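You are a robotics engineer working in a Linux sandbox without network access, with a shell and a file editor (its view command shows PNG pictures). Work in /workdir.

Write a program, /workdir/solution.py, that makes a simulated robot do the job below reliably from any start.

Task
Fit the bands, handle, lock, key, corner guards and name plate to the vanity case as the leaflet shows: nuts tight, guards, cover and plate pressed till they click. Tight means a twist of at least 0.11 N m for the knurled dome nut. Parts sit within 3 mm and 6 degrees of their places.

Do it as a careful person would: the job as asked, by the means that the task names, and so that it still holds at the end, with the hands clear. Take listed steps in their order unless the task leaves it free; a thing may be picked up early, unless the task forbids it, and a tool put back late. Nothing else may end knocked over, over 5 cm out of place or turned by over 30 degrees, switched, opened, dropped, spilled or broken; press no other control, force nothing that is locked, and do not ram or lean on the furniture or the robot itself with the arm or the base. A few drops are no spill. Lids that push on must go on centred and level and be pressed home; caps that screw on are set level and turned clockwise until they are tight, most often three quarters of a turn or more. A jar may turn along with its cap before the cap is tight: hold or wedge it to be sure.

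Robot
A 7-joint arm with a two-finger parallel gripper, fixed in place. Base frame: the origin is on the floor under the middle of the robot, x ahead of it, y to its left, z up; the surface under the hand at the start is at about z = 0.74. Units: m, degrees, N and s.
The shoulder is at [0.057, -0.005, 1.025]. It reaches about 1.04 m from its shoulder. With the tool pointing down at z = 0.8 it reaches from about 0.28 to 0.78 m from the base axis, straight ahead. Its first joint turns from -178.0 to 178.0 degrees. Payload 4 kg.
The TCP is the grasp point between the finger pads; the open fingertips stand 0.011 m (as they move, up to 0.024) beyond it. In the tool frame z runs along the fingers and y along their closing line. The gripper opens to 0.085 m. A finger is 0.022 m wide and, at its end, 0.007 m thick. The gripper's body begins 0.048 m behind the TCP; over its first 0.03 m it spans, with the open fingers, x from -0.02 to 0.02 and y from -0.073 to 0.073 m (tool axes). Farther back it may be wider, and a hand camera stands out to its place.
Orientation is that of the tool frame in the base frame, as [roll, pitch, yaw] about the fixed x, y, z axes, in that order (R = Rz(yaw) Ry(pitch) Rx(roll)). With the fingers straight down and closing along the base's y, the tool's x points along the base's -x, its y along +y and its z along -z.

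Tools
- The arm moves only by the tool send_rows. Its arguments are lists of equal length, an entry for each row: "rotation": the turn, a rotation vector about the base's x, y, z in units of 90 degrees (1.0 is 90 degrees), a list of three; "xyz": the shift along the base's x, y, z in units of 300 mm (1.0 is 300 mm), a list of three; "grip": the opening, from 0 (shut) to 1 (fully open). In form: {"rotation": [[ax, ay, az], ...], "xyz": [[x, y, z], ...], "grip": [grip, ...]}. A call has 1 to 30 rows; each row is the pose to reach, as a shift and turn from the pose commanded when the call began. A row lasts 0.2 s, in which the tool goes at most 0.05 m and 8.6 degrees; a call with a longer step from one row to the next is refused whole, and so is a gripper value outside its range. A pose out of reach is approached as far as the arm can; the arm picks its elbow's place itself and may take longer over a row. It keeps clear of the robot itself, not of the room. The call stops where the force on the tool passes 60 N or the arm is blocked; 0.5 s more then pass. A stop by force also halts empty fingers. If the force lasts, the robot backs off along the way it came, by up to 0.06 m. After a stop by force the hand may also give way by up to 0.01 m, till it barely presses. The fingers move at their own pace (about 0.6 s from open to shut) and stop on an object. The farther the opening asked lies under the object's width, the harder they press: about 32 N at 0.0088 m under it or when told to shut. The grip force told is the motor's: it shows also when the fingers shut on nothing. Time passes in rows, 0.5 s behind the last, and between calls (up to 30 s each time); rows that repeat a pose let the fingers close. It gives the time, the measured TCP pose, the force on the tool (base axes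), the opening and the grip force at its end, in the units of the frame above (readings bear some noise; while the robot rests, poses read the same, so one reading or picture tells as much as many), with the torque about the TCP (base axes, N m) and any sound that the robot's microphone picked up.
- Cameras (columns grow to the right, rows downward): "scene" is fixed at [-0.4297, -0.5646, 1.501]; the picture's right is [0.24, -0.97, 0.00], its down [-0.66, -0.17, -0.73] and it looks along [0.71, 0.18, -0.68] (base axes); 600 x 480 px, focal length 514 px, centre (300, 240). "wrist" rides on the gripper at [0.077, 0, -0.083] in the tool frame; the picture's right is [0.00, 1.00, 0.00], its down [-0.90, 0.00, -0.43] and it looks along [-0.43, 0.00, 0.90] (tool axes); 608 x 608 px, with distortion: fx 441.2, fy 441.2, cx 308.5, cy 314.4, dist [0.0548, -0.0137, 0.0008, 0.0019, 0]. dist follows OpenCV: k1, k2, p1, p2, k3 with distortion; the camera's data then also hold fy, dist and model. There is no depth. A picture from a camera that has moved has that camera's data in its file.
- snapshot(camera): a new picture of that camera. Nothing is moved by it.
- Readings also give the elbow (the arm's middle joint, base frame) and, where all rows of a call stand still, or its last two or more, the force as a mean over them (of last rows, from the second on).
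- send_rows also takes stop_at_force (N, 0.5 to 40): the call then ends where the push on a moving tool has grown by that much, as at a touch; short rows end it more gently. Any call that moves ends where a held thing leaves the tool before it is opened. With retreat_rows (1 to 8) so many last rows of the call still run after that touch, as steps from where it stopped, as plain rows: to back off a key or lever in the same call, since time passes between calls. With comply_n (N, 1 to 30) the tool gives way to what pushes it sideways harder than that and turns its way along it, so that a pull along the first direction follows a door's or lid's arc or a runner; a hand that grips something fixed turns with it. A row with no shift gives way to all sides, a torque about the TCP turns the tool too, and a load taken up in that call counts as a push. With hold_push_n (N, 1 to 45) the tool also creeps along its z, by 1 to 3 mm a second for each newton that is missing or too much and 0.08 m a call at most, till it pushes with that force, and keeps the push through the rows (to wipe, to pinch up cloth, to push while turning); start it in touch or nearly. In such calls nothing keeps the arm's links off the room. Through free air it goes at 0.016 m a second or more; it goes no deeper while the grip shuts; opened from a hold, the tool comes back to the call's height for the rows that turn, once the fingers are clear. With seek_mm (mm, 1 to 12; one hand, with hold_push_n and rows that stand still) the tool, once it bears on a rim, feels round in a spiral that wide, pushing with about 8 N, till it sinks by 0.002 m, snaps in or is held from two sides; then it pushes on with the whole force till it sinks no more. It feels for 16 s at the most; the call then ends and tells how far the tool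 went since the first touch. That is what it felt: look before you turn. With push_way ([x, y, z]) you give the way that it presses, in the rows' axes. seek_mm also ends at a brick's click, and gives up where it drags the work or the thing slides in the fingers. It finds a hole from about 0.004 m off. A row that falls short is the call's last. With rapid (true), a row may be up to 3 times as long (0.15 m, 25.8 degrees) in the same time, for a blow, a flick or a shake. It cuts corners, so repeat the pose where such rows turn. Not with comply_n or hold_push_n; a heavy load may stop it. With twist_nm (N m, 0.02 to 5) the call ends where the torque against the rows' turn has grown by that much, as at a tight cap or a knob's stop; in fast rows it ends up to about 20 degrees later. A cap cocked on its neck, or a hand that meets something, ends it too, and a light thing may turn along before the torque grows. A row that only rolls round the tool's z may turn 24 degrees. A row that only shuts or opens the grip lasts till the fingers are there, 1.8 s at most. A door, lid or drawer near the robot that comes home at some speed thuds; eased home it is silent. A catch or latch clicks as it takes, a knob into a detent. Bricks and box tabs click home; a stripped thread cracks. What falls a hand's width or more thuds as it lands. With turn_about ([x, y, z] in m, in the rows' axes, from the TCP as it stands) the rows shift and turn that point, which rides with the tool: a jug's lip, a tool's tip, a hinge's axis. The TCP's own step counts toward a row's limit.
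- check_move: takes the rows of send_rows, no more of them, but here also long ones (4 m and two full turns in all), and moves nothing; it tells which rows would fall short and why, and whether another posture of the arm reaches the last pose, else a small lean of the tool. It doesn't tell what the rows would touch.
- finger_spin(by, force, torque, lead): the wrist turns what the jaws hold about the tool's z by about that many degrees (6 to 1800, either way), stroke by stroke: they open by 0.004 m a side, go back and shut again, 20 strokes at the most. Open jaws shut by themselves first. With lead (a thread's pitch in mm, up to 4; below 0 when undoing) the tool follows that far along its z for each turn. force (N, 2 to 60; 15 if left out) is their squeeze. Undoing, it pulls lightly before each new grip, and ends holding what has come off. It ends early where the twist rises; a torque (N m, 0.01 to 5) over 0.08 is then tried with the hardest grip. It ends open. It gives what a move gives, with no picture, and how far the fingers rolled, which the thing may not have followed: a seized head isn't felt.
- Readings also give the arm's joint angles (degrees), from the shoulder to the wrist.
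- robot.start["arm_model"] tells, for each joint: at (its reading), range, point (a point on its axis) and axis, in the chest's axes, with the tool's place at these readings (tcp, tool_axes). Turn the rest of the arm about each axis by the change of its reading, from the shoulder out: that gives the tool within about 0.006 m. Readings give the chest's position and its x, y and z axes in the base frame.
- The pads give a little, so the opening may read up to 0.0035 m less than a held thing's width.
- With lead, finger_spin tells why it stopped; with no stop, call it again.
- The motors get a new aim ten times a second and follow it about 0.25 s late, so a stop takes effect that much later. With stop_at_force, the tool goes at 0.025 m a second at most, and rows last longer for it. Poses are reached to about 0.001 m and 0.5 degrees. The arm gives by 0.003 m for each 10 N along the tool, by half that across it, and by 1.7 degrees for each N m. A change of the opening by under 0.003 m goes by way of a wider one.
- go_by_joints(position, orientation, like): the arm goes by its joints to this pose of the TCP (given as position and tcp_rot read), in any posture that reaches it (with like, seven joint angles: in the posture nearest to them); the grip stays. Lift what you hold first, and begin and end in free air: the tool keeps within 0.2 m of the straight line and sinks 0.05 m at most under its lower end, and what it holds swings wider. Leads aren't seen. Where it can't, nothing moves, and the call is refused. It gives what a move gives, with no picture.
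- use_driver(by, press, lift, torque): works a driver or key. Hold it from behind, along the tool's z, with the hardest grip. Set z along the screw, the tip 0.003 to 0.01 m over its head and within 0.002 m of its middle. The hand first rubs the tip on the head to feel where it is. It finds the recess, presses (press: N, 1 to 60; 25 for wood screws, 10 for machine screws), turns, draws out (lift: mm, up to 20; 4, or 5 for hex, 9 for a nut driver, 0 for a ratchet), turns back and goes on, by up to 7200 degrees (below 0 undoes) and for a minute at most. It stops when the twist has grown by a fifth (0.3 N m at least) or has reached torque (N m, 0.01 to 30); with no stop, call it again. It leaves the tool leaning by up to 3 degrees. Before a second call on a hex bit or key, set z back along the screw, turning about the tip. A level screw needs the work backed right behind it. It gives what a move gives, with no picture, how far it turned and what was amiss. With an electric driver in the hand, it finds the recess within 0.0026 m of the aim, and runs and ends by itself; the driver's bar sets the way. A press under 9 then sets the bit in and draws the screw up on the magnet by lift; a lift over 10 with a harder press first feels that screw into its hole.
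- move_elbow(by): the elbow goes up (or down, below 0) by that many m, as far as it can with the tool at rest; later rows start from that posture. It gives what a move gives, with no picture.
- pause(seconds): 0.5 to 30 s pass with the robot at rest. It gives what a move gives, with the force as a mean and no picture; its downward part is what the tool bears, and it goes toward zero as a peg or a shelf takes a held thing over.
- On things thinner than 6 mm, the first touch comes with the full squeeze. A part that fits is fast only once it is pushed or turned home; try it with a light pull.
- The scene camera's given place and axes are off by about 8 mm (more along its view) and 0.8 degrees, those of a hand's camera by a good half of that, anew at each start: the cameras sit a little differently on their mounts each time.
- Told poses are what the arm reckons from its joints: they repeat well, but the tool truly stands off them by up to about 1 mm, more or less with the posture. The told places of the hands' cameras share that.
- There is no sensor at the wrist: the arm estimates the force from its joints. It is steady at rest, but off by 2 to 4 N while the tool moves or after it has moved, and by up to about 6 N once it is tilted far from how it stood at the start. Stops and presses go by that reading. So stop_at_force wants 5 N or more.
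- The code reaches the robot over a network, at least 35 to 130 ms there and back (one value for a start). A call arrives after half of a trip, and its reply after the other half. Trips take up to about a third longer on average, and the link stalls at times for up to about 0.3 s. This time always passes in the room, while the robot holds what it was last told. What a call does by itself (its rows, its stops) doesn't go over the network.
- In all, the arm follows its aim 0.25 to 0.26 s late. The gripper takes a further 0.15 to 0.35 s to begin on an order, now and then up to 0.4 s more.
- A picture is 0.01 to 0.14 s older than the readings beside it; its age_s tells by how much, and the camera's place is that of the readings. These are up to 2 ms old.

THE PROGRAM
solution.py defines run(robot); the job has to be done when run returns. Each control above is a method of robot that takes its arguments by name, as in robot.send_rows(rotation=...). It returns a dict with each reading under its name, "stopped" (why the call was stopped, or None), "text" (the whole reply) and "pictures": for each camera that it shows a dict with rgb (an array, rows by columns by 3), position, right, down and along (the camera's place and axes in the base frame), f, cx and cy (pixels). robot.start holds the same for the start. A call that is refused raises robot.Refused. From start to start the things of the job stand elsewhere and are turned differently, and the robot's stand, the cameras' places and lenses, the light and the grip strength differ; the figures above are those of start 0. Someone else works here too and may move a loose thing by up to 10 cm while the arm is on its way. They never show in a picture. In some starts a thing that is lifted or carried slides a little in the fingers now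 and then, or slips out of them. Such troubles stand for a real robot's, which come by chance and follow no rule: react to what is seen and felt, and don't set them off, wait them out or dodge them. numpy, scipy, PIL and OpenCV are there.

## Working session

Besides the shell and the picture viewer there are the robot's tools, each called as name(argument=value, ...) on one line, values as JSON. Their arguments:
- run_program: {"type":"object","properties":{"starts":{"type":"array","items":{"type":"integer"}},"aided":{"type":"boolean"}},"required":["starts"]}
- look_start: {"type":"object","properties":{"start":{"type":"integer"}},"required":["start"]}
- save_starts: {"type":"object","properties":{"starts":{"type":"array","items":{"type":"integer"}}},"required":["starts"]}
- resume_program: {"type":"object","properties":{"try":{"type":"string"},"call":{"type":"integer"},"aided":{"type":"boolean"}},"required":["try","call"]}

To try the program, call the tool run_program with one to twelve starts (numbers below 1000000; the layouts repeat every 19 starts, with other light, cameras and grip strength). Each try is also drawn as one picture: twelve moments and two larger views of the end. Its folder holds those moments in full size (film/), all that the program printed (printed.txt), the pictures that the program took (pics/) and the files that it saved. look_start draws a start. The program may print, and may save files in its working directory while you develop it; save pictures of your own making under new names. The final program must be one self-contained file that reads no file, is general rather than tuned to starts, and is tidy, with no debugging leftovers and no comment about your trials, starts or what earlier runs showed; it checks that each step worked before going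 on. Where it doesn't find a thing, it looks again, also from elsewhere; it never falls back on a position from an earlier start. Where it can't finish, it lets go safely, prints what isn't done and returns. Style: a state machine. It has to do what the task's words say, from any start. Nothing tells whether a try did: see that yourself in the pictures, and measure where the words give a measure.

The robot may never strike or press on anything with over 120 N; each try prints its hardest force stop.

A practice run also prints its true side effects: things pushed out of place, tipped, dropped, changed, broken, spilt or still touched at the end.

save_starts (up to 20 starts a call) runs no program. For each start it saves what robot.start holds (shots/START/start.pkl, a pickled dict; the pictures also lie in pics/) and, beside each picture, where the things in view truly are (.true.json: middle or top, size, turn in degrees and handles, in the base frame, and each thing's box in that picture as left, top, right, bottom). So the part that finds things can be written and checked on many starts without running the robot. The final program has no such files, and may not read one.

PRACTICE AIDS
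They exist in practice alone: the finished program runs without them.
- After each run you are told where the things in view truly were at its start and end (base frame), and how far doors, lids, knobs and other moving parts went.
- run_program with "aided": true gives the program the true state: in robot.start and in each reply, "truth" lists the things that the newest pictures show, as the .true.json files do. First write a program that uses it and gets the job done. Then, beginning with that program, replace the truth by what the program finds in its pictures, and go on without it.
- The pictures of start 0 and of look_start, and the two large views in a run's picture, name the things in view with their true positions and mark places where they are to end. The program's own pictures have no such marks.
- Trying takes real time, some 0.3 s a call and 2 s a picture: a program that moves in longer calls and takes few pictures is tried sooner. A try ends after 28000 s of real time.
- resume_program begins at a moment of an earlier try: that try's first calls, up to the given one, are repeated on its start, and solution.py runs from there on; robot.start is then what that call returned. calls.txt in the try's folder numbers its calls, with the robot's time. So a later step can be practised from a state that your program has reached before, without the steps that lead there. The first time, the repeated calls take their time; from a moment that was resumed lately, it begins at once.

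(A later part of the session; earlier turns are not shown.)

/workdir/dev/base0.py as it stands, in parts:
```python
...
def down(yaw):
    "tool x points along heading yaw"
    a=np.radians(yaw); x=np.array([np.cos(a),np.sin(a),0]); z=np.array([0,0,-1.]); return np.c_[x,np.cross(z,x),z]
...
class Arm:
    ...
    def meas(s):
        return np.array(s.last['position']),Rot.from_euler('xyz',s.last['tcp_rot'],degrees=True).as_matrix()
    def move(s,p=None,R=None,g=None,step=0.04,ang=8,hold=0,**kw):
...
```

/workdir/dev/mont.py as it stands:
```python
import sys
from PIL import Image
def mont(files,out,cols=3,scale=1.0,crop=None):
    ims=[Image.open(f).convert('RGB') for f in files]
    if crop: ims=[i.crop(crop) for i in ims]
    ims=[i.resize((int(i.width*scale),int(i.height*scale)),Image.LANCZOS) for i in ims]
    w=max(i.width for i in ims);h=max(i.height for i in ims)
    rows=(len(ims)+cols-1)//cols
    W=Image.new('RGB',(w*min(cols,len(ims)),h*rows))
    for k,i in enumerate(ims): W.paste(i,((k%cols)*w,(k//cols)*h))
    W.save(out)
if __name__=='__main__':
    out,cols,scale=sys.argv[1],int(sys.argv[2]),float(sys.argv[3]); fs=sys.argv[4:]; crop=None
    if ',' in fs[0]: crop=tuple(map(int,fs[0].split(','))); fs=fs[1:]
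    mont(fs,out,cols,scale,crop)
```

View /workdir/pics/a.png

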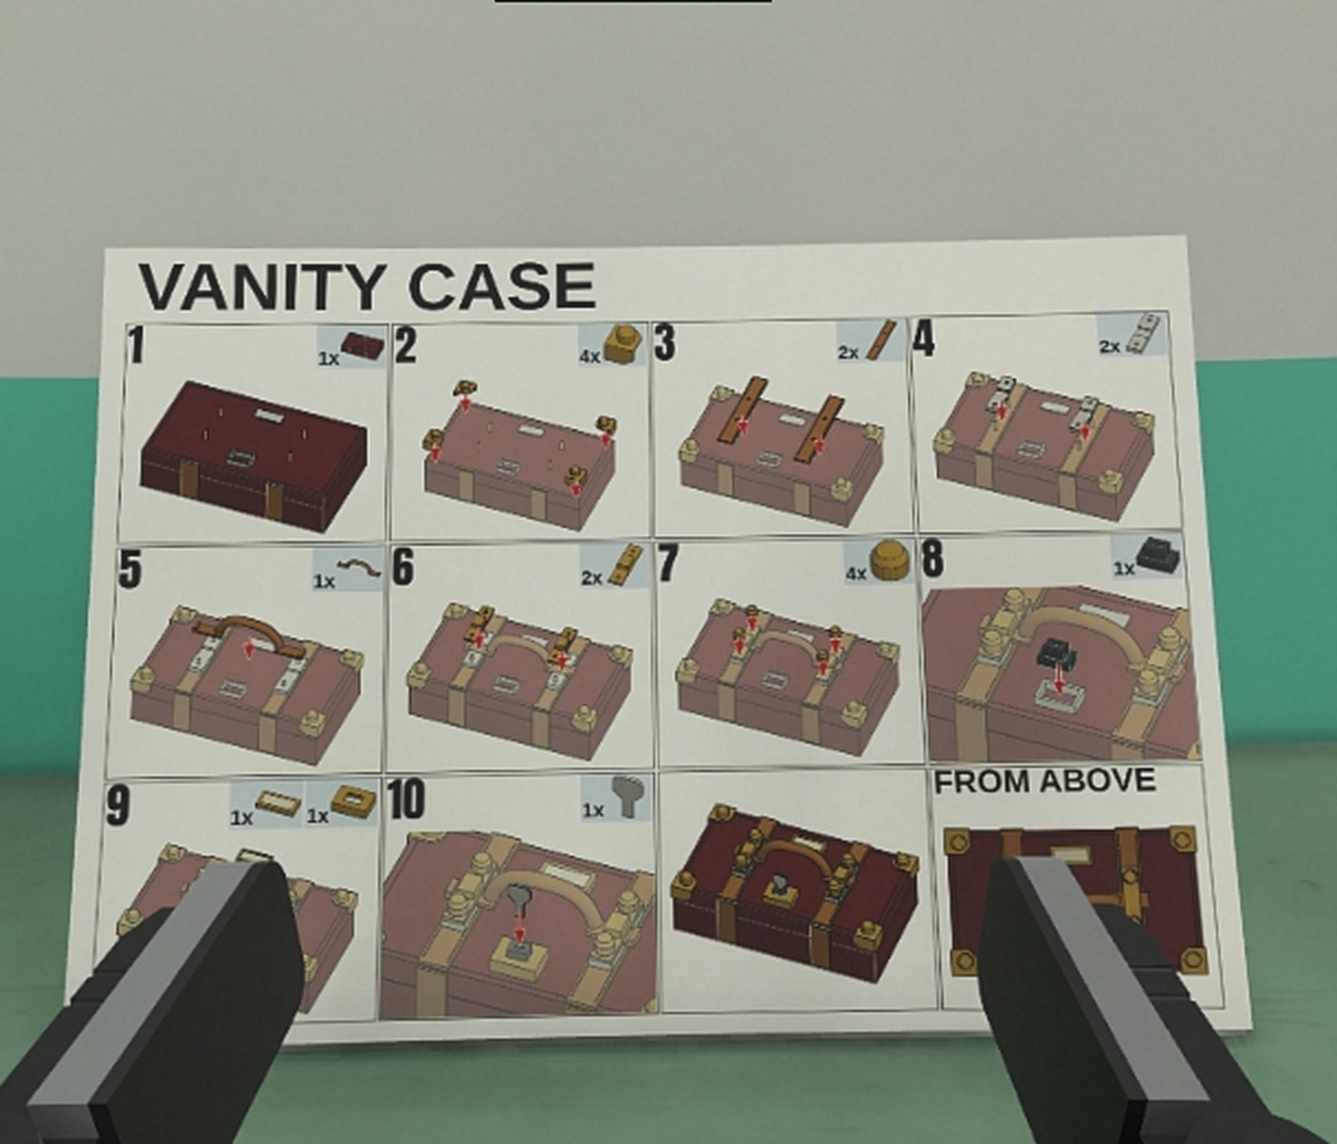

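View /workdir/pics/b.png

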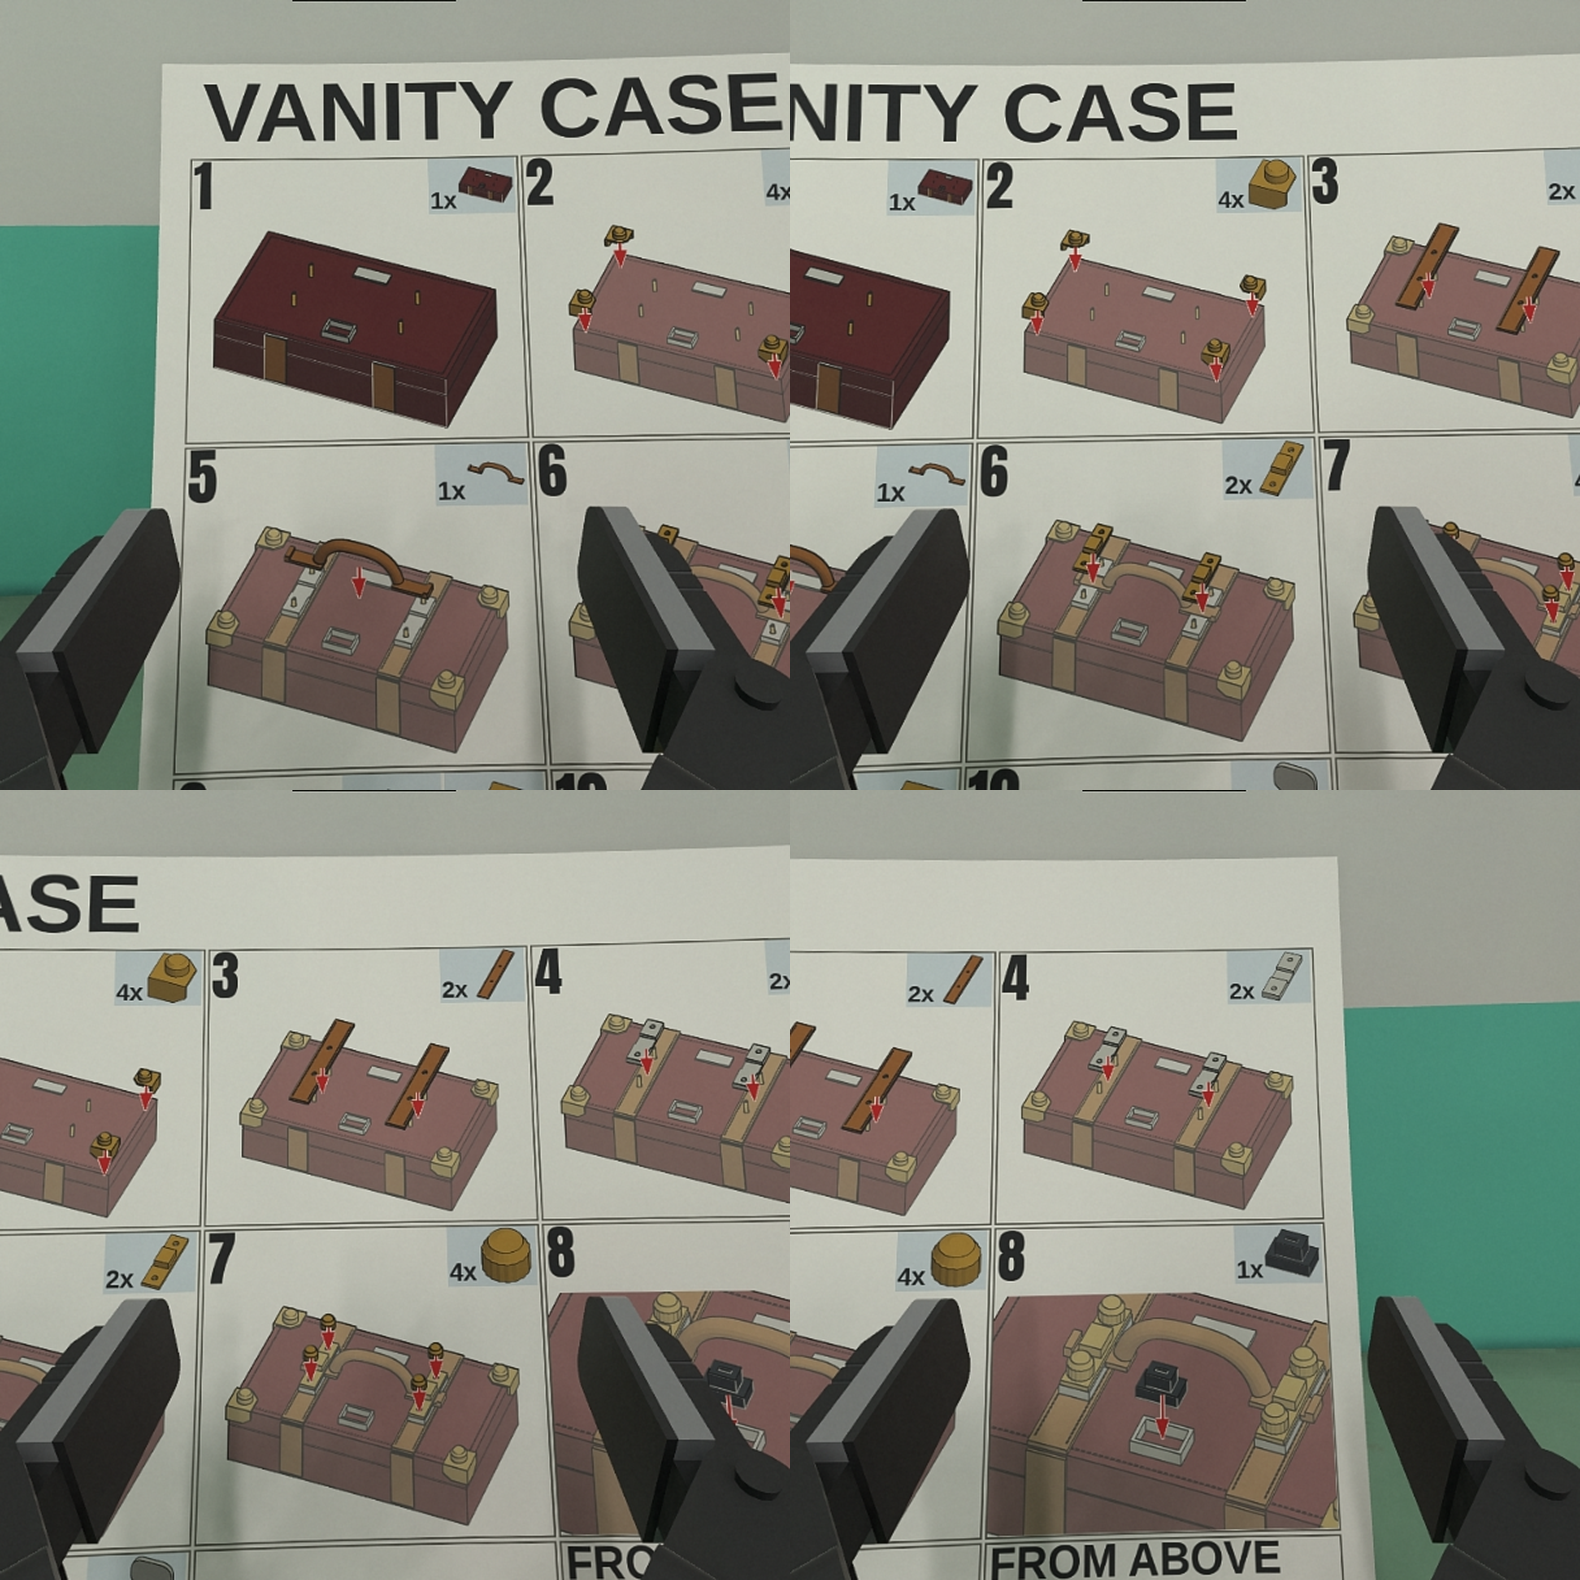

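```bash
cd /workdir/runs/003_start6/pics; python3 /workdir/dev/mont.py /workdir/pics/a.png 2 1.2 029_wrist.png 032_wrist.png
cd /workdir
cat dev/base0.py > solution.py; cat >> solution.py <<'EOF'
def run(robot):
    a=Arm(robot); log=[]
    def snap(tag):
        r=robot.snapshot(camera='wrist'); log.append(dict(tag=tag,pic=r['pictures']['wrist'],truth=r.get('truth'),pos=a.last['position'],rot=a.last['tcp_rot'],q=a.last['joint angles']))
        print(len(log)-1,tag,a.last['joint angles'])
    def view(tag,t,yaw,h=0.05,ahead=0.02,tilt=0):
        R=down(yaw); R=R@Rot.from_euler('y',-tilt,degrees=True).as_matrix()
        p=np.asarray(t,float)-R[:,2]*h-R[:,0]*ahead
        a.move([*a.p[:2],max(a.p[2],0.9)]); a.move([*p[:2],max(p[2],0.9)],R); a.move(p,R); snap(tag)
    T={'barrel':[0.26,-0.474,0.759],'plate':[0.234,-0.551,0.761],'key':[0.105,-0.586,0.775],'guard':[0.05,-0.588,0.765],'guard2':[0.017,-0.451,0.758],'cover':[-0.005,-0.6,0.755],'nut':[0.046,-0.719,0.748]}
    for k,t in T.items():
        az=np.degrees(np.arctan2(t[1],t[0]-0.06))
        for dy in (-120,0,120): view(k,t,az+dy)
    T={'case':[0.36,-0.283,0.83]}
    view('case',T['case'],0,0.2,0.0); view('case',T['case'],-90,0.2,0.0)
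    for k,t in {'socket':[0.305,-0.283,0.83],'pad':[0.415,-0.283,0.83],'stud':[0.36,-0.21,0.84],'corner':[0.435,-0.143,0.83]}.items():
        for y in (-90,0): view(k,t,y)
    T={'handle':[0.524,-0.092,0.80],'handleend':[0.524-0.05,-0.092+0.05,0.785],'band':[0.631,0.012,0.785],'saddle':[0.689,-0.123,0.762],'bridge':[0.791,-0.018,0.75]}
    for k,t in T.items():
        for y in (-45,45,135): view(k,t,y)
    a.move(a.p+[0,0,0.1])
    pickle.dump(log,open('log.pkl','wb'))
EOF
```

```text
(no output)
```

View /workdir/pics/a.png

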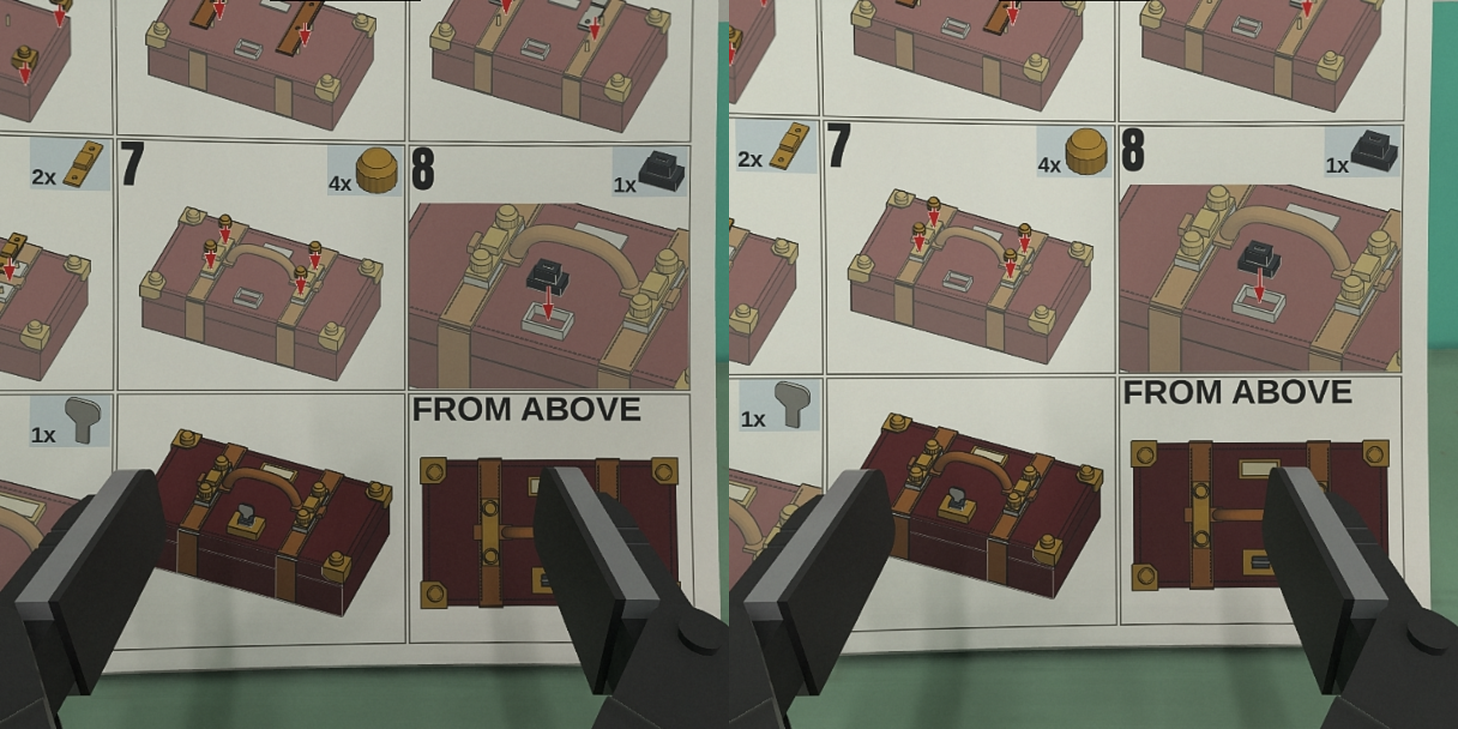

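run_program(starts=[6], aided=true)

```text
start 6: the program ran to its end; ended at 204 s after 185 calls; force stops 0; side effects: none; picture: runs/004_start6/film.png
truly, at the start (base frame, m): red vanity case middle [0.36, -0.283, 0.794], turned -91.0 degrees; tan leather band middle [0.631, 0.012, 0.76], turned -135.0 degrees; tan leather band middle [0.589, -0.03, 0.76], turned -135.0 degrees; tan leather handle middle [0.524, -0.092, 0.782], turned -45.0 degrees; brass handle bridge middle [0.537, -0.48, 0.746], turned 150.0 degrees; brass handle bridge middle [0.791, -0.018, 0.746], turned 161.0 degrees; steel lock barrel middle [0.26, -0.474, 0.759], turned -99.0 degrees; small case key middle [0.105, -0.586, 0.767], turned -135.0 degrees; steel handle saddle middle [0.689, -0.123, 0.762], turned -135.0 degrees; steel handle saddle middle [0.728, -0.084, 0.762], turned -135.0 degrees; brass corner guard middle [0.475, -0.45, 0.749], turned 176.0 degrees; brass corner guard middle [0.05, -0.588, 0.758], turned 29.0 degrees; knurled dome nut middle [0.433, -0.62, 0.748], turned -32.0 degrees; knurled dome nut middle [0.122, -0.317, 0.748], turned -44.0 degrees; knurled dome nut middle [0.046, -0.719, 0.748], turned -128.0 degrees; knurled dome nut middle [0.373, -0.801, 0.748], turned 101.0 degrees
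truly, at the end (base frame, m): red vanity case middle [0.36, -0.283, 0.794], turned -91.0 degrees; tan leather band middle [0.631, 0.012, 0.76], turned -135.0 degrees; tan leather band middle [0.589, -0.03, 0.76], turned -135.0 degrees; tan leather handle middle [0.524, -0.092, 0.782], turned -45.0 degrees; brass handle bridge middle [0.537, -0.48, 0.746], turned 150.0 degrees; brass handle bridge middle [0.791, -0.018, 0.746], turned 161.0 degrees; steel lock barrel middle [0.26, -0.474, 0.759], turned -99.0 degrees; small case key middle [0.105, -0.586, 0.767], turned -135.0 degrees; steel handle saddle middle [0.689, -0.123, 0.762], turned -135.0 degrees; steel handle saddle middle [0.728, -0.084, 0.762], turned -135.0 degrees; brass corner guard middle [0.475, -0.45, 0.749], turned 176.0 degrees; brass corner guard middle [0.05, -0.588, 0.758], turned 29.0 degrees; knurled dome nut middle [0.433, -0.62, 0.748], turned -32.0 degrees; knurled dome nut middle [0.122, -0.317, 0.748], turned -44.0 degrees; knurled dome nut middle [0.046, -0.719, 0.748], turned -128.0 degrees; knurled dome nut middle [0.373, -0.801, 0.748], turned 101.0 degrees
0, 61.8, -94.0]
1 barrel [-60.7, 39.0, 11.7, 94.1, -13.4, 48.2, 12.7]
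2 barrel [-77.0, 44.8, -13.3, 87.9, 12.5, 48.7, 112.2]
3 plate [-100.4, 84.2, -95.9, 74.0, 86.0, 97.2, 173.4]
4 plate [-100.3, 85.3, -97.9, 74.0, 87.7, 98.8, 173.8]
5 plate [-100.4, 84.5, -96.4, 74.1, 86.4, 97.6, 173.8]
6 key [-100.4, 83.2, -97.0, 73.5, 85.5, 98.5, 174.1]
7 key [-99.8, 86.3, -102.1, 73.7, 89.8, 102.7, 173.7]
8 key [-99.5, 87.6, -104.4, 73.9, 91.7, 104.6, 174.0]
9 guard [-100.6, 84.0, -96.3, 74.5, 85.8, 97.7, 174.1]
10 guard [-100.6, 85.2, -98.2, 74.7, 87.5, 99.2, 173.9]
11 guard [-100.5, 86.5, -100.4, 75.1, 89.3, 101.0, 173.6]
12 guard2 [-101.0, 85.8, -97.8, 75.5, 87.8, 98.5, 174.0]
13 guard2 [-101.0, 86.0, -97.9, 75.6, 88.0, 98.6, 174.0]
14 guard2 [-101.2, 85.4, -97.2, 75.8, 87.3, 98.0, 173.9]
15 cover [-101.3, 85.6, -96.9, 75.9, 87.3, 97.6, 173.9]
16 cover [-101.2, 86.7, -98.6, 76.1, 88.8, 99.1, 173.8]
17 cover [-101.5, 86.3, -97.8, 76.3, 88.1, 98.4, 173.8]
18 nut [-101.5, 86.4, -96.6, 76.4, 87.9, 97.2, 173.8]
19 nut [-101.6, 86.4, -96.4, 76.3, 87.6, 97.1, 173.9]
20 nut [-101.6, 85.8, -95.6, 76.2, 86.9, 96.5, 173.9]
21 case [-42.0, 55.6, -88.3, 66.9, 57.3, 101.4, 92.1]
22 case [-40.4, 46.9, -71.1, 67.2, 44.2, 92.6, 9.5]
23 socket [-45.7, 51.3, -67.5, 95.4, 51.0, 69.2, -4.4]
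24 socket [-53.4, 63.1, -85.8, 98.6, 63.8, 82.1, 77.7]
25 pad [-33.9, 60.1, -64.6, 70.7, 53.4, 79.1, 3.9]
26 pad [-40.7, 66.8, -79.7, 74.7, 64.8, 86.4, 88.7]
27 stud [-32.0, 54.0, -65.3, 84.0, 50.2, 74.2, -8.0]
28 stud [-39.7, 63.3, -83.0, 88.2, 62.8, 84.2, 74.4]
29 corner [-17.7, 61.1, -62.1, 65.0, 51.9, 80.4, -6.6]
30 corner [-24.7, 66.4, -77.3, 71.2, 63.6, 86.0, 76.9]
31 handle [-6.0, 72.7, -66.9, 40.5, 61.7, 88.7, 44.2]
32 handle [-9.5, 75.0, -75.2, 41.3, 68.8, 91.5, 134.7]
33 handle [-7.2, 83.0, -101.4, 35.9, 94.8, 102.3, 172.1]
34 handleend [-9.5, 79.6, -89.7, 60.5, 81.1, 95.0, -29.9]
35 handleend [-13.1, 80.3, -91.6, 62.6, 82.2, 95.6, 61.2]
36 handleend [-9.8, 82.3, -94.9, 53.4, 86.4, 98.4, 156.9]
37 band [6.2, 81.0, -85.3, 20.7, 82.7, 96.1, 80.6]
38 band [3.3, 83.6, -101.1, 22.8, 97.1, 100.0, 171.3]
39 band [1.8, 83.9, -101.5, 26.5, 97.1, 99.9, 169.1]
40 saddle [-2.8, 87.2, -111.3, 23.6, 109.6, 100.4, 33.1]
41 saddle [-6.2, 88.0, -113.9, 25.7, 110.8, 100.8, 124.7]
42 saddle [-4.9, 88.6, -119.8, 23.4, 116.7, 101.6, 145.3]
43 bridge [-4.1, 89.7, -120.4, 23.7, 118.0, 100.4, 132.9]
44 bridge [-5.2, 90.4, -123.6, 24.7, 120.5, 101.4, 164.0]
45 bridge [-5.8, 89.2, -115.9, 24.3, 112.9, 99.5, 163.9]
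```

```bash
cd /workdir; cat >> dev/base0.py <<'EOF'
    def rel(s,p,R):
        az=np.degrees(np.arctan2(p[1],p[0]-0.06)); h=np.degrees(np.arctan2(-R[0,1],R[1,1]))+180
        return az+((h-az+180)%360-180)
    def go(s,p,R,g=None):
        p=np.asarray(p,float); h0=s.rel(s.p,s.R); h1=s.rel(p,R); g=s.g if g is None else g
        t0=Rot.from_matrix(down(h0).T@s.R).as_rotvec(); t1=Rot.from_matrix(down(h1).T@R).as_rotvec()
        n=int(max(1,np.ceil(np.linalg.norm(p-s.p)/0.045),np.ceil((abs(h1-h0)+np.degrees(np.linalg.norm(t1-t0)))/8)))
        P=[(s.p+(p-s.p)*k/n,down(h0+(h1-h0)*k/n)@Rot.from_rotvec(t0+(t1-t0)*k/n).as_matrix()) for k in range(1,n+1)]
        while P:
            Q,P=P[:20],P[20:]
            s.last=s.r.send_rows(rotation=[list(Rot.from_matrix(q[1]@s.R.T).as_rotvec(degrees=True)/90) for q in Q],xyz=[list((q[0]-s.p)/0.3) for q in Q],grip=[g]*len(Q))
            s.p,s.R=Q[-1]; s.g=g
            if s.last['stopped']:
                print('STOP',s.last['stopped']); s.p,s.R=s.meas(); break
        return s.last
EOF
python3 - <<'EOF'
s=open('/workdir/solution.py').read()
run=s[s.index('def run(robot)'):]
run=run.replace("a.move([*a.p[:2],max(a.p[2],0.9)]); a.move([*p[:2],max(p[2],0.9)],R); a.move(p,R); snap(tag)","a.move([*a.p[:2],max(a.p[2],0.9)]); a.go([*p[:2],max(p[2],0.9)],R); a.move(p,R); snap(tag); print('    ',(a.meas()[0]-p)*1000,Rot.from_matrix(a.meas()[1]@R.T).as_rotvec(degrees=True))")
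open('/workdir/solution.py','w').write(open('/workdir/dev/base0.py').read()+run)
EOF
```

```text
(no output)
```

run_program(starts=[6], aided=true)

```text
start 6: the program ran to its end; ended at 296 s after 195 calls; force stops 0; side effects: none; picture: runs/005_start6/film.png
truly, at the start (base frame, m): red vanity case middle [0.36, -0.283, 0.794], turned -91.0 degrees; tan leather band middle [0.631, 0.012, 0.76], turned -135.0 degrees; tan leather band middle [0.589, -0.03, 0.76], turned -135.0 degrees; tan leather handle middle [0.524, -0.092, 0.782], turned -45.0 degrees; brass handle bridge middle [0.537, -0.48, 0.746], turned 150.0 degrees; brass handle bridge middle [0.791, -0.018, 0.746], turned 161.0 degrees; steel lock barrel middle [0.26, -0.474, 0.759], turned -99.0 degrees; small case key middle [0.105, -0.586, 0.767], turned -135.0 degrees; steel handle saddle middle [0.689, -0.123, 0.762], turned -135.0 degrees; steel handle saddle middle [0.728, -0.084, 0.762], turned -135.0 degrees; brass corner guard middle [0.475, -0.45, 0.749], turned 176.0 degrees; brass corner guard middle [0.05, -0.588, 0.758], turned 29.0 degrees; knurled dome nut middle [0.433, -0.62, 0.748], turned -32.0 degrees; knurled dome nut middle [0.122, -0.317, 0.748], turned -44.0 degrees; knurled dome nut middle [0.046, -0.719, 0.748], turned -128.0 degrees; knurled dome nut middle [0.373, -0.801, 0.748], turned 101.0 degrees
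truly, at the end (base frame, m): red vanity case middle [0.36, -0.283, 0.794], turned -91.0 degrees; tan leather band middle [0.631, 0.012, 0.76], turned -135.0 degrees; tan leather band middle [0.589, -0.03, 0.76], turned -135.0 degrees; tan leather handle middle [0.524, -0.092, 0.782], turned -45.0 degrees; brass handle bridge middle [0.537, -0.48, 0.746], turned 150.0 degrees; brass handle bridge middle [0.791, -0.018, 0.746], turned 161.0 degrees; steel lock barrel middle [0.26, -0.474, 0.759], turned -99.0 degrees; small case key middle [0.105, -0.586, 0.767], turned -135.0 degrees; steel handle saddle middle [0.689, -0.123, 0.762], turned -135.0 degrees; steel handle saddle middle [0.728, -0.084, 0.762], turned -135.0 degrees; brass corner guard middle [0.475, -0.45, 0.749], turned 176.0 degrees; brass corner guard middle [0.05, -0.588, 0.758], turned 29.0 degrees; knurled dome nut middle [0.433, -0.62, 0.748], turned -32.0 degrees; knurled dome nut middle [0.122, -0.317, 0.748], turned -44.0 degrees; knurled dome nut middle [0.046, -0.719, 0.748], turned -128.0 degrees; knurled dome nut middle [0.373, -0.801, 0.748], turned 101.0 degrees
 42.6, -3.0]
     [-10.3  15.9   0. ] [ 0.3161 -0.4424 27.4989]
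24 socket [-47.0, 18.7, 5.5, 119.6, -2.4, 42.3, 81.4]
     [-10.5  16.   -0.8] [ 0.3445  0.2918 27.3992]
25 pad [-18.8, 28.1, 24.4, 105.6, -15.1, 49.7, -12.0]
     [-10.5  15.3  -0.3] [ 0.3421 -0.1244 27.3994]
26 pad [-38.0, 26.8, 2.4, 105.4, -1.6, 48.2, 68.5]
     [-10.2  15.1  -0.2] [ 0.3686  0.1934 27.2995]
27 stud [-13.9, 17.4, 22.1, 120.2, -9.6, 44.2, -20.6]
     [-10.4  15.6  -0.9] [ 0.3182 -0.0264 27.3997]
28 stud [-32.5, 16.4, 4.4, 120.4, -2.0, 43.6, 65.4]
     [-10.1  15.4  -0.4] [ 0.3686  0.1934 27.2995]
29 corner [-2.0, 22.7, 19.5, 113.8, -10.8, 45.2, -34.9]
     [-10.4  15.7   0.2] [ 0.122  -0.0742 27.3999]
30 corner [-20.9, 21.3, -0.4, 115.2, 0.0, 43.7, 47.9]
     [-10.4  15.7  -0.7] [ 0.2705  0.1696 27.2997]
31 handle [-1.8, 32.0, 9.6, 103.5, -7.5, 45.3, -2.3]
     [-10.3579  15.1579  -0.9   ] [ 0.2775  0.0674 27.2996]
32 handle [-19.6, 33.2, -11.6, 101.8, 9.0, 46.1, 76.1]
     [-10.4579  15.6421   0.3   ] [-0.1203  0.1911 27.4998]
33 handle [-31.3, 39.8, -32.4, 95.9, 26.2, 52.0, 150.7]
     [-9.8421 15.4421 -0.8   ] [-0.2249  0.019  27.1998]
34 handleend [2.5, 28.4, 6.8, 114.6, -6.1, 37.4, -9.3]
     [-10.4579  15.0579  -0.3   ] [ 0.45   -0.0369 27.4992]
35 handleend [-14.6, 29.6, -11.7, 113.4, 9.3, 38.3, 69.4]
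     [-9.9579 15.6421 -0.5   ] [ 0.1235  0.3975 27.3995]
36 handleend [-26.7, 35.5, -31.1, 107.9, 26.1, 44.0, 143.4]
     [-10.4421  15.7421  -0.3   ] [-0.3451  0.2098 27.3999]
37 band [10.4, 44.2, 11.3, 81.9, -10.1, 55.0, -14.1]
     [-10.1579  15.4579  -0.3   ] [ 0.4499 -0.0377 27.2992]
38 band [-3.8, 44.6, -9.1, 81.4, 7.9, 54.9, 65.0]
     [-10.3579  15.6421  -0.4   ] [ 0.0188  0.2249 27.2998]
39 band [-13.9, 51.2, -30.4, 74.1, 26.8, 61.6, 142.7]
     [-10.3421  16.2421  -0.5   ] [-0.1387 -0.0339 27.4999]
40 saddle [-4.4, 53.4, 10.1, 66.2, -9.8, 61.0, -2.4]
     [-9.8579 15.1579  0.3   ] [ 0.3451 -0.2098 27.3999]
41 saddle [-15.9, 54.8, -9.6, 63.9, 8.8, 62.2, 78.5]
     [-10.2579  15.3421   0.1   ] [ 0.1049  0.1725 27.4   ]
42 saddle [-21.2, 60.9, -27.3, 55.2, 25.9, 69.0, 159.5]
     [-10.6421  15.8421  -0.3   ] [-0.4834  0.1768 27.1994]
43 bridge [1.0, 70.6, 0.9, 29.2, -1.1, 80.0, -18.0]
     [-9.0579 15.8579  1.5   ] [ 0.2066 -0.2435 27.5002]
44 bridge [-2.5, 71.2, -4.7, 28.5, 4.4, 80.6, 72.6]
     [-10.8579  15.5421  -1.    ] [ 0.2436  0.2063 27.4002]
45 bridge [-0.5, 72.3, 4.8, 25.7, -4.4, 82.1, 101.2]
     [-32.7421  15.5421  -0.8   ] [ -0.0907  -0.0459 -36.3   ]
```

```bash
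ls /workdir/runs/*
```

```text
/workdir/runs/002_start6:
pics

/workdir/runs/003_start6:
calls.txt
film
film.png
pics
printed.txt
solution.py

/workdir/runs/004_start6:
calls.txt
film
film.png
log.pkl
pics
printed.txt
solution.py

/workdir/runs/005_start6:
calls.txt
film
film.png
log.pkl
pics
printed.txt
solution.py
```

```bash
cd /workdir/runs/005_start6; head -48 printed.txt; python3 -c "
import pickle
from PIL import Image
L=pickle.load(open('log.pkl','rb'))
for i,l in enumerate(L): Image.fromarray(l['pic']['rgb']).save(f'v{i:02d}.png')
print(L[15]['truth'])
"; python3 /workdir/dev/mont.py /workdir/pics/a.png 6 0.5 v0*.png v1*.png v2[0-3].png
```

```text
0 barrel [-42.7, 47.7, 41.2, 86.6, -35.2, 61.3, -93.8]
     [ 1.4544  3.98   22.1   ] [ 2.2334 -0.6797  0.1311]
1 barrel [-60.8, 39.1, 11.7, 94.0, -13.3, 48.4, 12.8]
     [ 6.275   2.0732 20.8   ] [ 0.9425 -2.4253  1.1252]
2 barrel [-76.9, 45.0, -13.2, 87.5, 12.5, 49.1, 111.9]
     [ 0.3706 -0.3532 -0.1   ] [ 0.1208  0.1594 -0.0769]
3 plate [-50.6, 55.5, 41.9, 73.8, -37.7, 64.4, -96.4]
     [-0.6278 -0.4799  0.1   ] [-0.1192 -0.0761  0.0743]
4 plate [-64.4, 47.5, 15.0, 80.4, -13.8, 54.0, 10.3]
     [ 0.0226 -0.3717  0.5   ] [ 0.2208 -0.0352 -0.0257]
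5 plate [-80.1, 51.4, -11.6, 72.3, 10.9, 57.4, 114.3]
     [ 0.1052 -0.0484 -0.4   ] [-0.0062  0.1413 -0.0257]
6 key [-63.8, 56.0, 43.6, 70.2, -38.1, 67.9, -97.4]
     [-0.0353 -0.6555 -0.1   ] [0.0432 0.0902 0.0088]
7 key [-76.6, 47.5, 16.9, 77.7, -14.8, 56.9, 11.0]
     [-0.0687 -0.2413  0.2   ] [ 0.     -0.      0.1088]
8 key [-92.2, 51.3, -9.9, 69.0, 8.8, 60.3, 116.1]
     [ 0.604  -0.6032  0.3   ] [-0.2215 -0.0307  0.1089]
9 guard [-69.2, 56.9, 43.2, 70.5, -38.4, 66.8, -97.1]
     [ 0.052  -0.5069 -0.8   ] [0.1027 0.1716 0.1743]
10 guard [-82.0, 48.6, 16.9, 77.8, -15.0, 56.0, 11.0]
     [-0.5401 -0.3971 -0.3   ] [0.2032 0.1967 0.0747]
11 guard [-97.3, 52.1, -9.5, 69.2, 8.8, 59.4, 116.1]
     [-0.212 -0.496  0.6  ] [0.0388 0.136  0.0742]
12 guard2 [-64.0, 45.2, 46.9, 102.7, -41.7, 51.1, -85.3]
     [-0.0932  0.6988 -0.6   ] [ 0.0814 -0.0581 -0.1537]
13 guard2 [-83.0, 36.1, 18.3, 107.8, -17.0, 39.0, 15.9]
     [-0.1983 -0.5097  0.3   ] [ 0.2086  0.0805 -0.0535]
14 guard2 [-102.0, 38.3, -6.3, 101.3, 6.1, 40.5, 117.0]
     [-0.3086  0.0109 -0.6   ] [-0.1325  0.0493  0.0464]
15 cover [-74.7, 59.8, 45.5, 67.2, -41.6, 68.5, -96.5]
     [-0.2427  0.1073 -0.4   ] [-0.1987 -0.1025  0.0828]
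16 cover [-85.5, 51.6, 21.2, 74.4, -19.5, 57.6, 13.7]
     [-0.1541 -0.7837 -0.1   ] [ 0.0994 -0.0107  0.0829]
17 cover [-100.3, 54.4, -5.1, 65.5, 4.7, 60.3, 118.9]
     [-0.3032 -0.1236  0.1   ] [0.     0.     0.0829]
18 nut [-84.7, 72.9, 30.4, 26.9, -29.0, 83.2, -85.5]
     [-10.4225  15.7353  -0.5   ] [-0.2592  0.1865 27.6157]
19 nut [-86.4, 66.1, 19.1, 41.4, -18.3, 74.7, 35.9]
     [-9.3894 15.6038  0.3   ] [ 0.1648 -0.2735 27.5152]
20 nut [-91.1, 73.0, 11.6, 24.6, -10.7, 82.9, 152.2]
     [-9.8881 15.9609 -0.9   ] [ 0.229   0.3476 27.415 ]
21 case [-33.8, 13.2, 11.5, 94.6, -2.7, 72.9, 73.3]
     [-9.8 15.7 -0.1] [ 0.3683  0.1941 27.4995]
22 case [-23.7, 13.2, 24.7, 95.4, -6.2, 72.6, -12.9]
     [-10.5  15.5  -0.1] [ 0.1937 -0.3684 27.3995]
23 socket [-28.6, 18.9, 23.4, 120.7, -11.6, 42.6, -3.0]
     [-10.3  15.9   0. ] [ 0.3161 -0.4424 27.4989]
[{'name': 'red vanity case', 'centre': [0.36, -0.283, 0.794], 'size': [0.3, 0.17, 0.108], 'yaw': -91.0, 'tilt': 0, 'foot_top_z': [0.74, 0.847]}, {'name': 'tan leather band', 'centre': [0.631, 0.012, 0.76], 'size': [0.028, 0.17, 0.004], 'yaw': -135.0, 'tilt': 0, 'foot_top_z': [0.758, 0.762]}, {'name': 'tan leather band', 'centre': [0.589, -0.03, 0.76], 'size': [0.028, 0.17, 0.004], 'yaw': -135.0, 'tilt': 0, 'foot_top_z': [0.758, 0.762]}, {'name': 'tan leather handle', 'centre': [0.524, -0.092, 0.782], 'size': [0.18, 0.018, 0.051], 'yaw': -45.0, 'tilt': 0, 'foot_top_z': [0.756, 0.807]}, {'name': 'brass handle bridge', 'centre': [0.537, -0.48, 0.746], 'size': [0.02, 0.078, 0.012], 'yaw': 150.0, 'tilt': 0, 'foot_top_z': [0.74, 0.752]}, {'name': 'brass handle bridge', 'centre': [0.791, -0.018, 0.746], 'size': [0.02, 0.078, 0.012], 'yaw': 161.0, 'tilt': 0, 'foot_top_z': [0.74, 0.752]}, {'name': 'steel lock barrel', 'centre': [0.26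, -0.474, 0.759], 'size': [0.03, 0.018, 0.021], 'yaw': -99.0, 'tilt': 0, 'foot_top_z': [0.749, 0.77]}, {'name': 'small case key', 'centre': [0.105, -0.586, 0.767], 'size': [0.022, 0.002, 0.036], 'yaw': -135.0, 'tilt': 2, 'foot_top_z': [0.749, 0.785]}, {'name': 'steel handle saddle', 'centre': [0.689, -0.123, 0.762], 'size': [0.022, 0.078, 0.008], 'yaw': -135.0, 'tilt': 0, 'foot_top_z': [0.758, 0.766]}, {'name': 'steel handle saddle', 'centre': [0.728, -0.084, 0.762], 'size': [0.022, 0.078, 0.008], 'yaw': -135.0, 'tilt': 0, 'foot_top_z': [0.758, 0.766]}, {'name': 'brass corner guard', 'centre': [0.475, -0.45, 0.749], 'size': [0.031, 0.031, 0.034], 'yaw': 176.0, 'tilt': 42, 'foot_top_z': [0.722, 0.776]}, {'name': 'brass corner guard', 'centre': [0.05, -0.588, 0.758], 'size': [0.031, 0.031, 0.034], 'yaw': 29.0, 'tilt': 42, 'foot_top_z': [0.731, 0.785]}, {'name': 'knurled dome nut', 'centre': [0.433, -0.62, 0.748], 'size': [0.018, 0.018, 0.016], 'yaw': -32.0, 'tilt': 0, 'foot_top_z': [0.74, 0.755]}, {'name': 'knurled dome nut', 'centre': [0.122, -0.317, 0.748], 'size': [0.018, 0.018, 0.016], 'yaw': -44.0, 'tilt': 0, 'foot_top_z': [0.74, 0.755]}, {'name': 'knurled dome nut', 'centre': [0.046, -0.719, 0.748], 'size': [0.018, 0.018, 0.016], 'yaw': -128.0, 'tilt': 0, 'foot_top_z': [0.74, 0.755]}, {'name': 'knurled dome nut', 'centre': [0.373, -0.801, 0.748], 'size': [0.018, 0.018, 0.016], 'yaw': 101.0, 'tilt': 0, 'foot_top_z': [0.74, 0.755]}]
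```

View /workdir/pics/a.png

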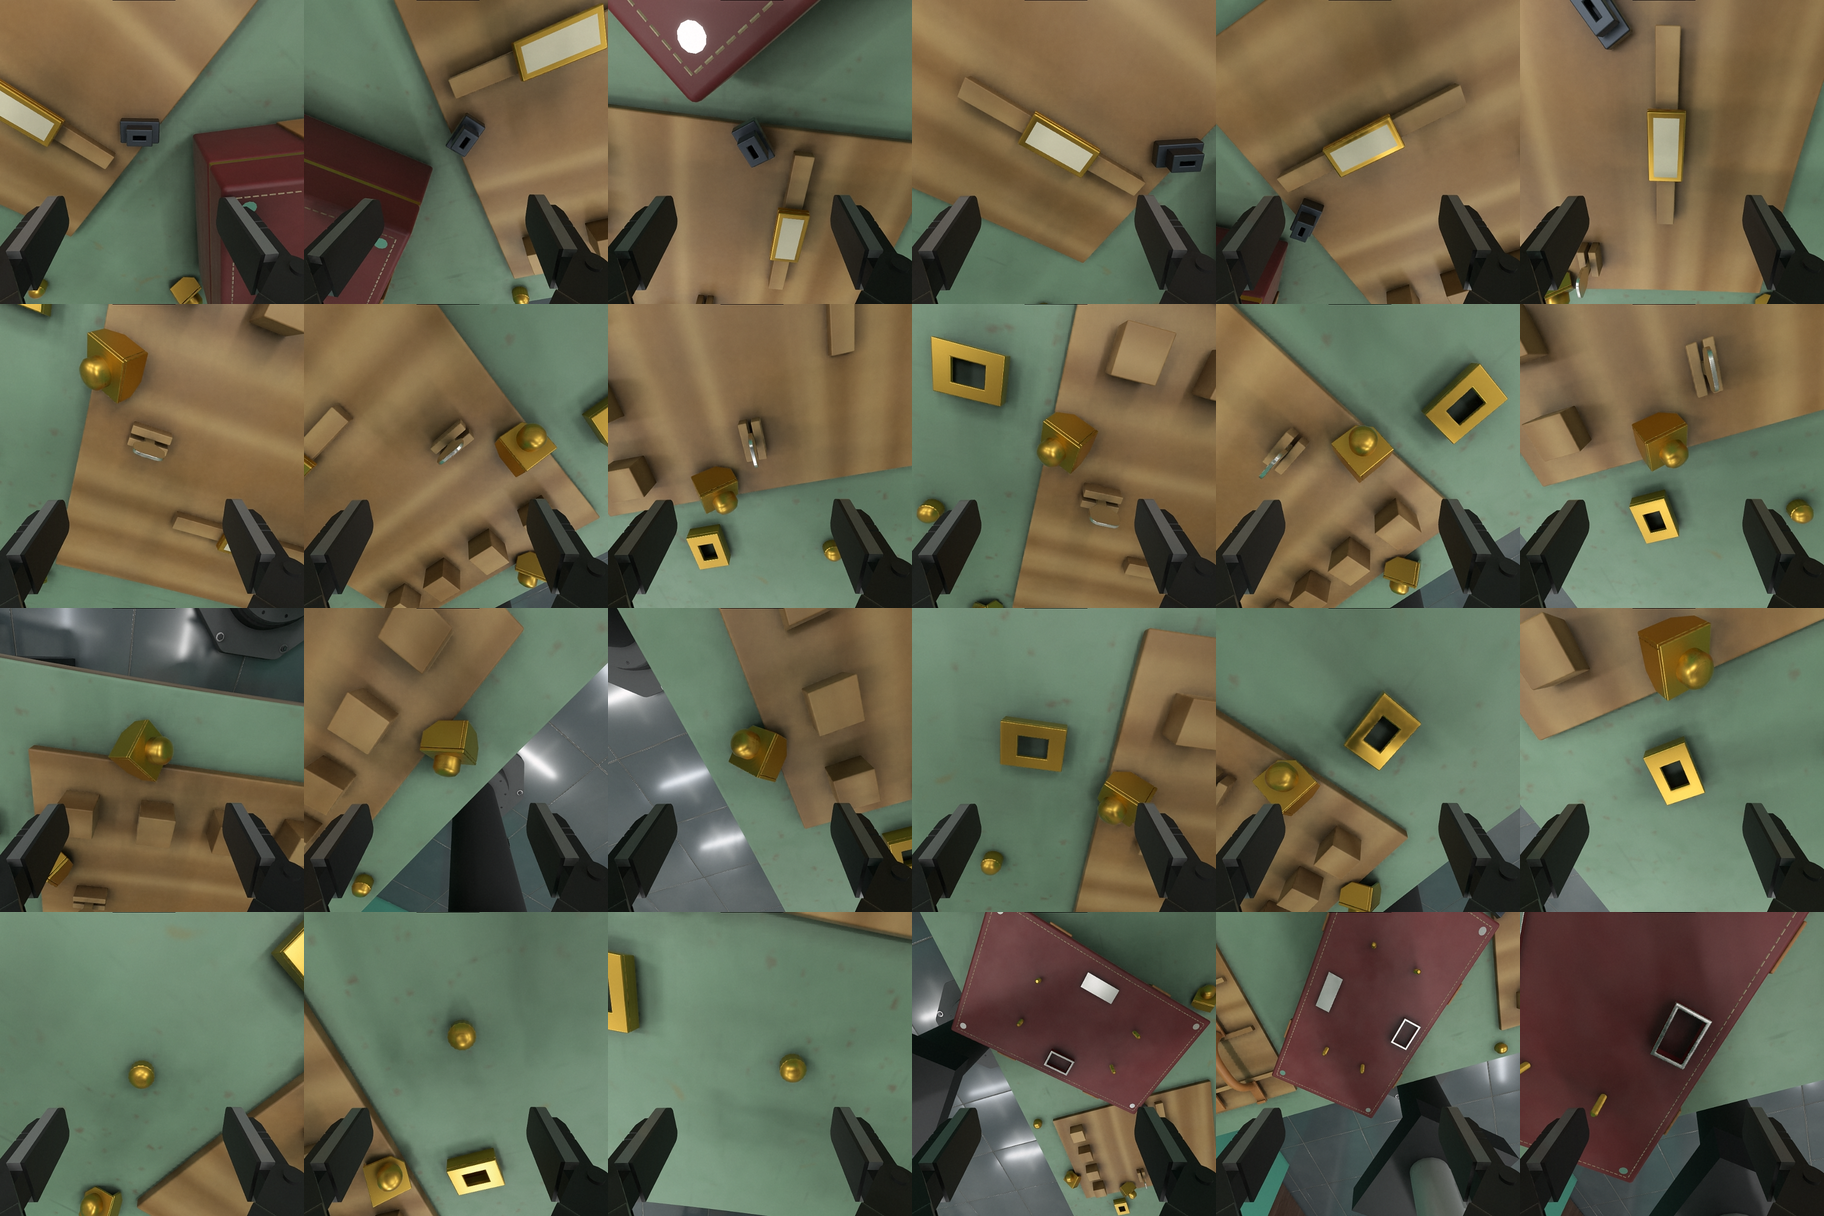

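```bash
cd /workdir/runs/005_start6; cat > /workdir/dev/crops.py <<'EOF'
from PIL import Image
def crops(items,out,cols=4,size=450):
    W=Image.new('RGB',(cols*size,size*((len(items)+cols-1)//cols)))
    for k,(f,x,y,r) in enumerate(items):
        im=Image.open(f) if isinstance(f,str) else Image.fromarray(f)
        W.paste(im.crop((int(x-r),int(y-r),int(x+r),int(y+r))).resize((size,size),Image.BICUBIC),((k%cols)*size,(k//cols)*size))
    W.save(out)
EOF
PYTHONPATH=/workdir/dev python3 -c "
from crops import *
crops([('v06.png',228,125,90),('v09.png',310,275,90),('v10.png',295,290,90),('v11.png',280,275,90),('v12.png',285,285,90),('v13.png',290,280,90),('v14.png',300,290,90),('v17.png',310,100,90),('v06.png',298,278,70),('v07.png',298,275,70),('v08.png',288,275,70),('v09.png',380,400,70)],'/workdir/pics/a.png',4,400)
"; python3 /workdir/dev/mont.py /workdir/pics/b.png 6 0.5 v2[4-9].png v3*.png v4*.png
```

```text
(no output)
```

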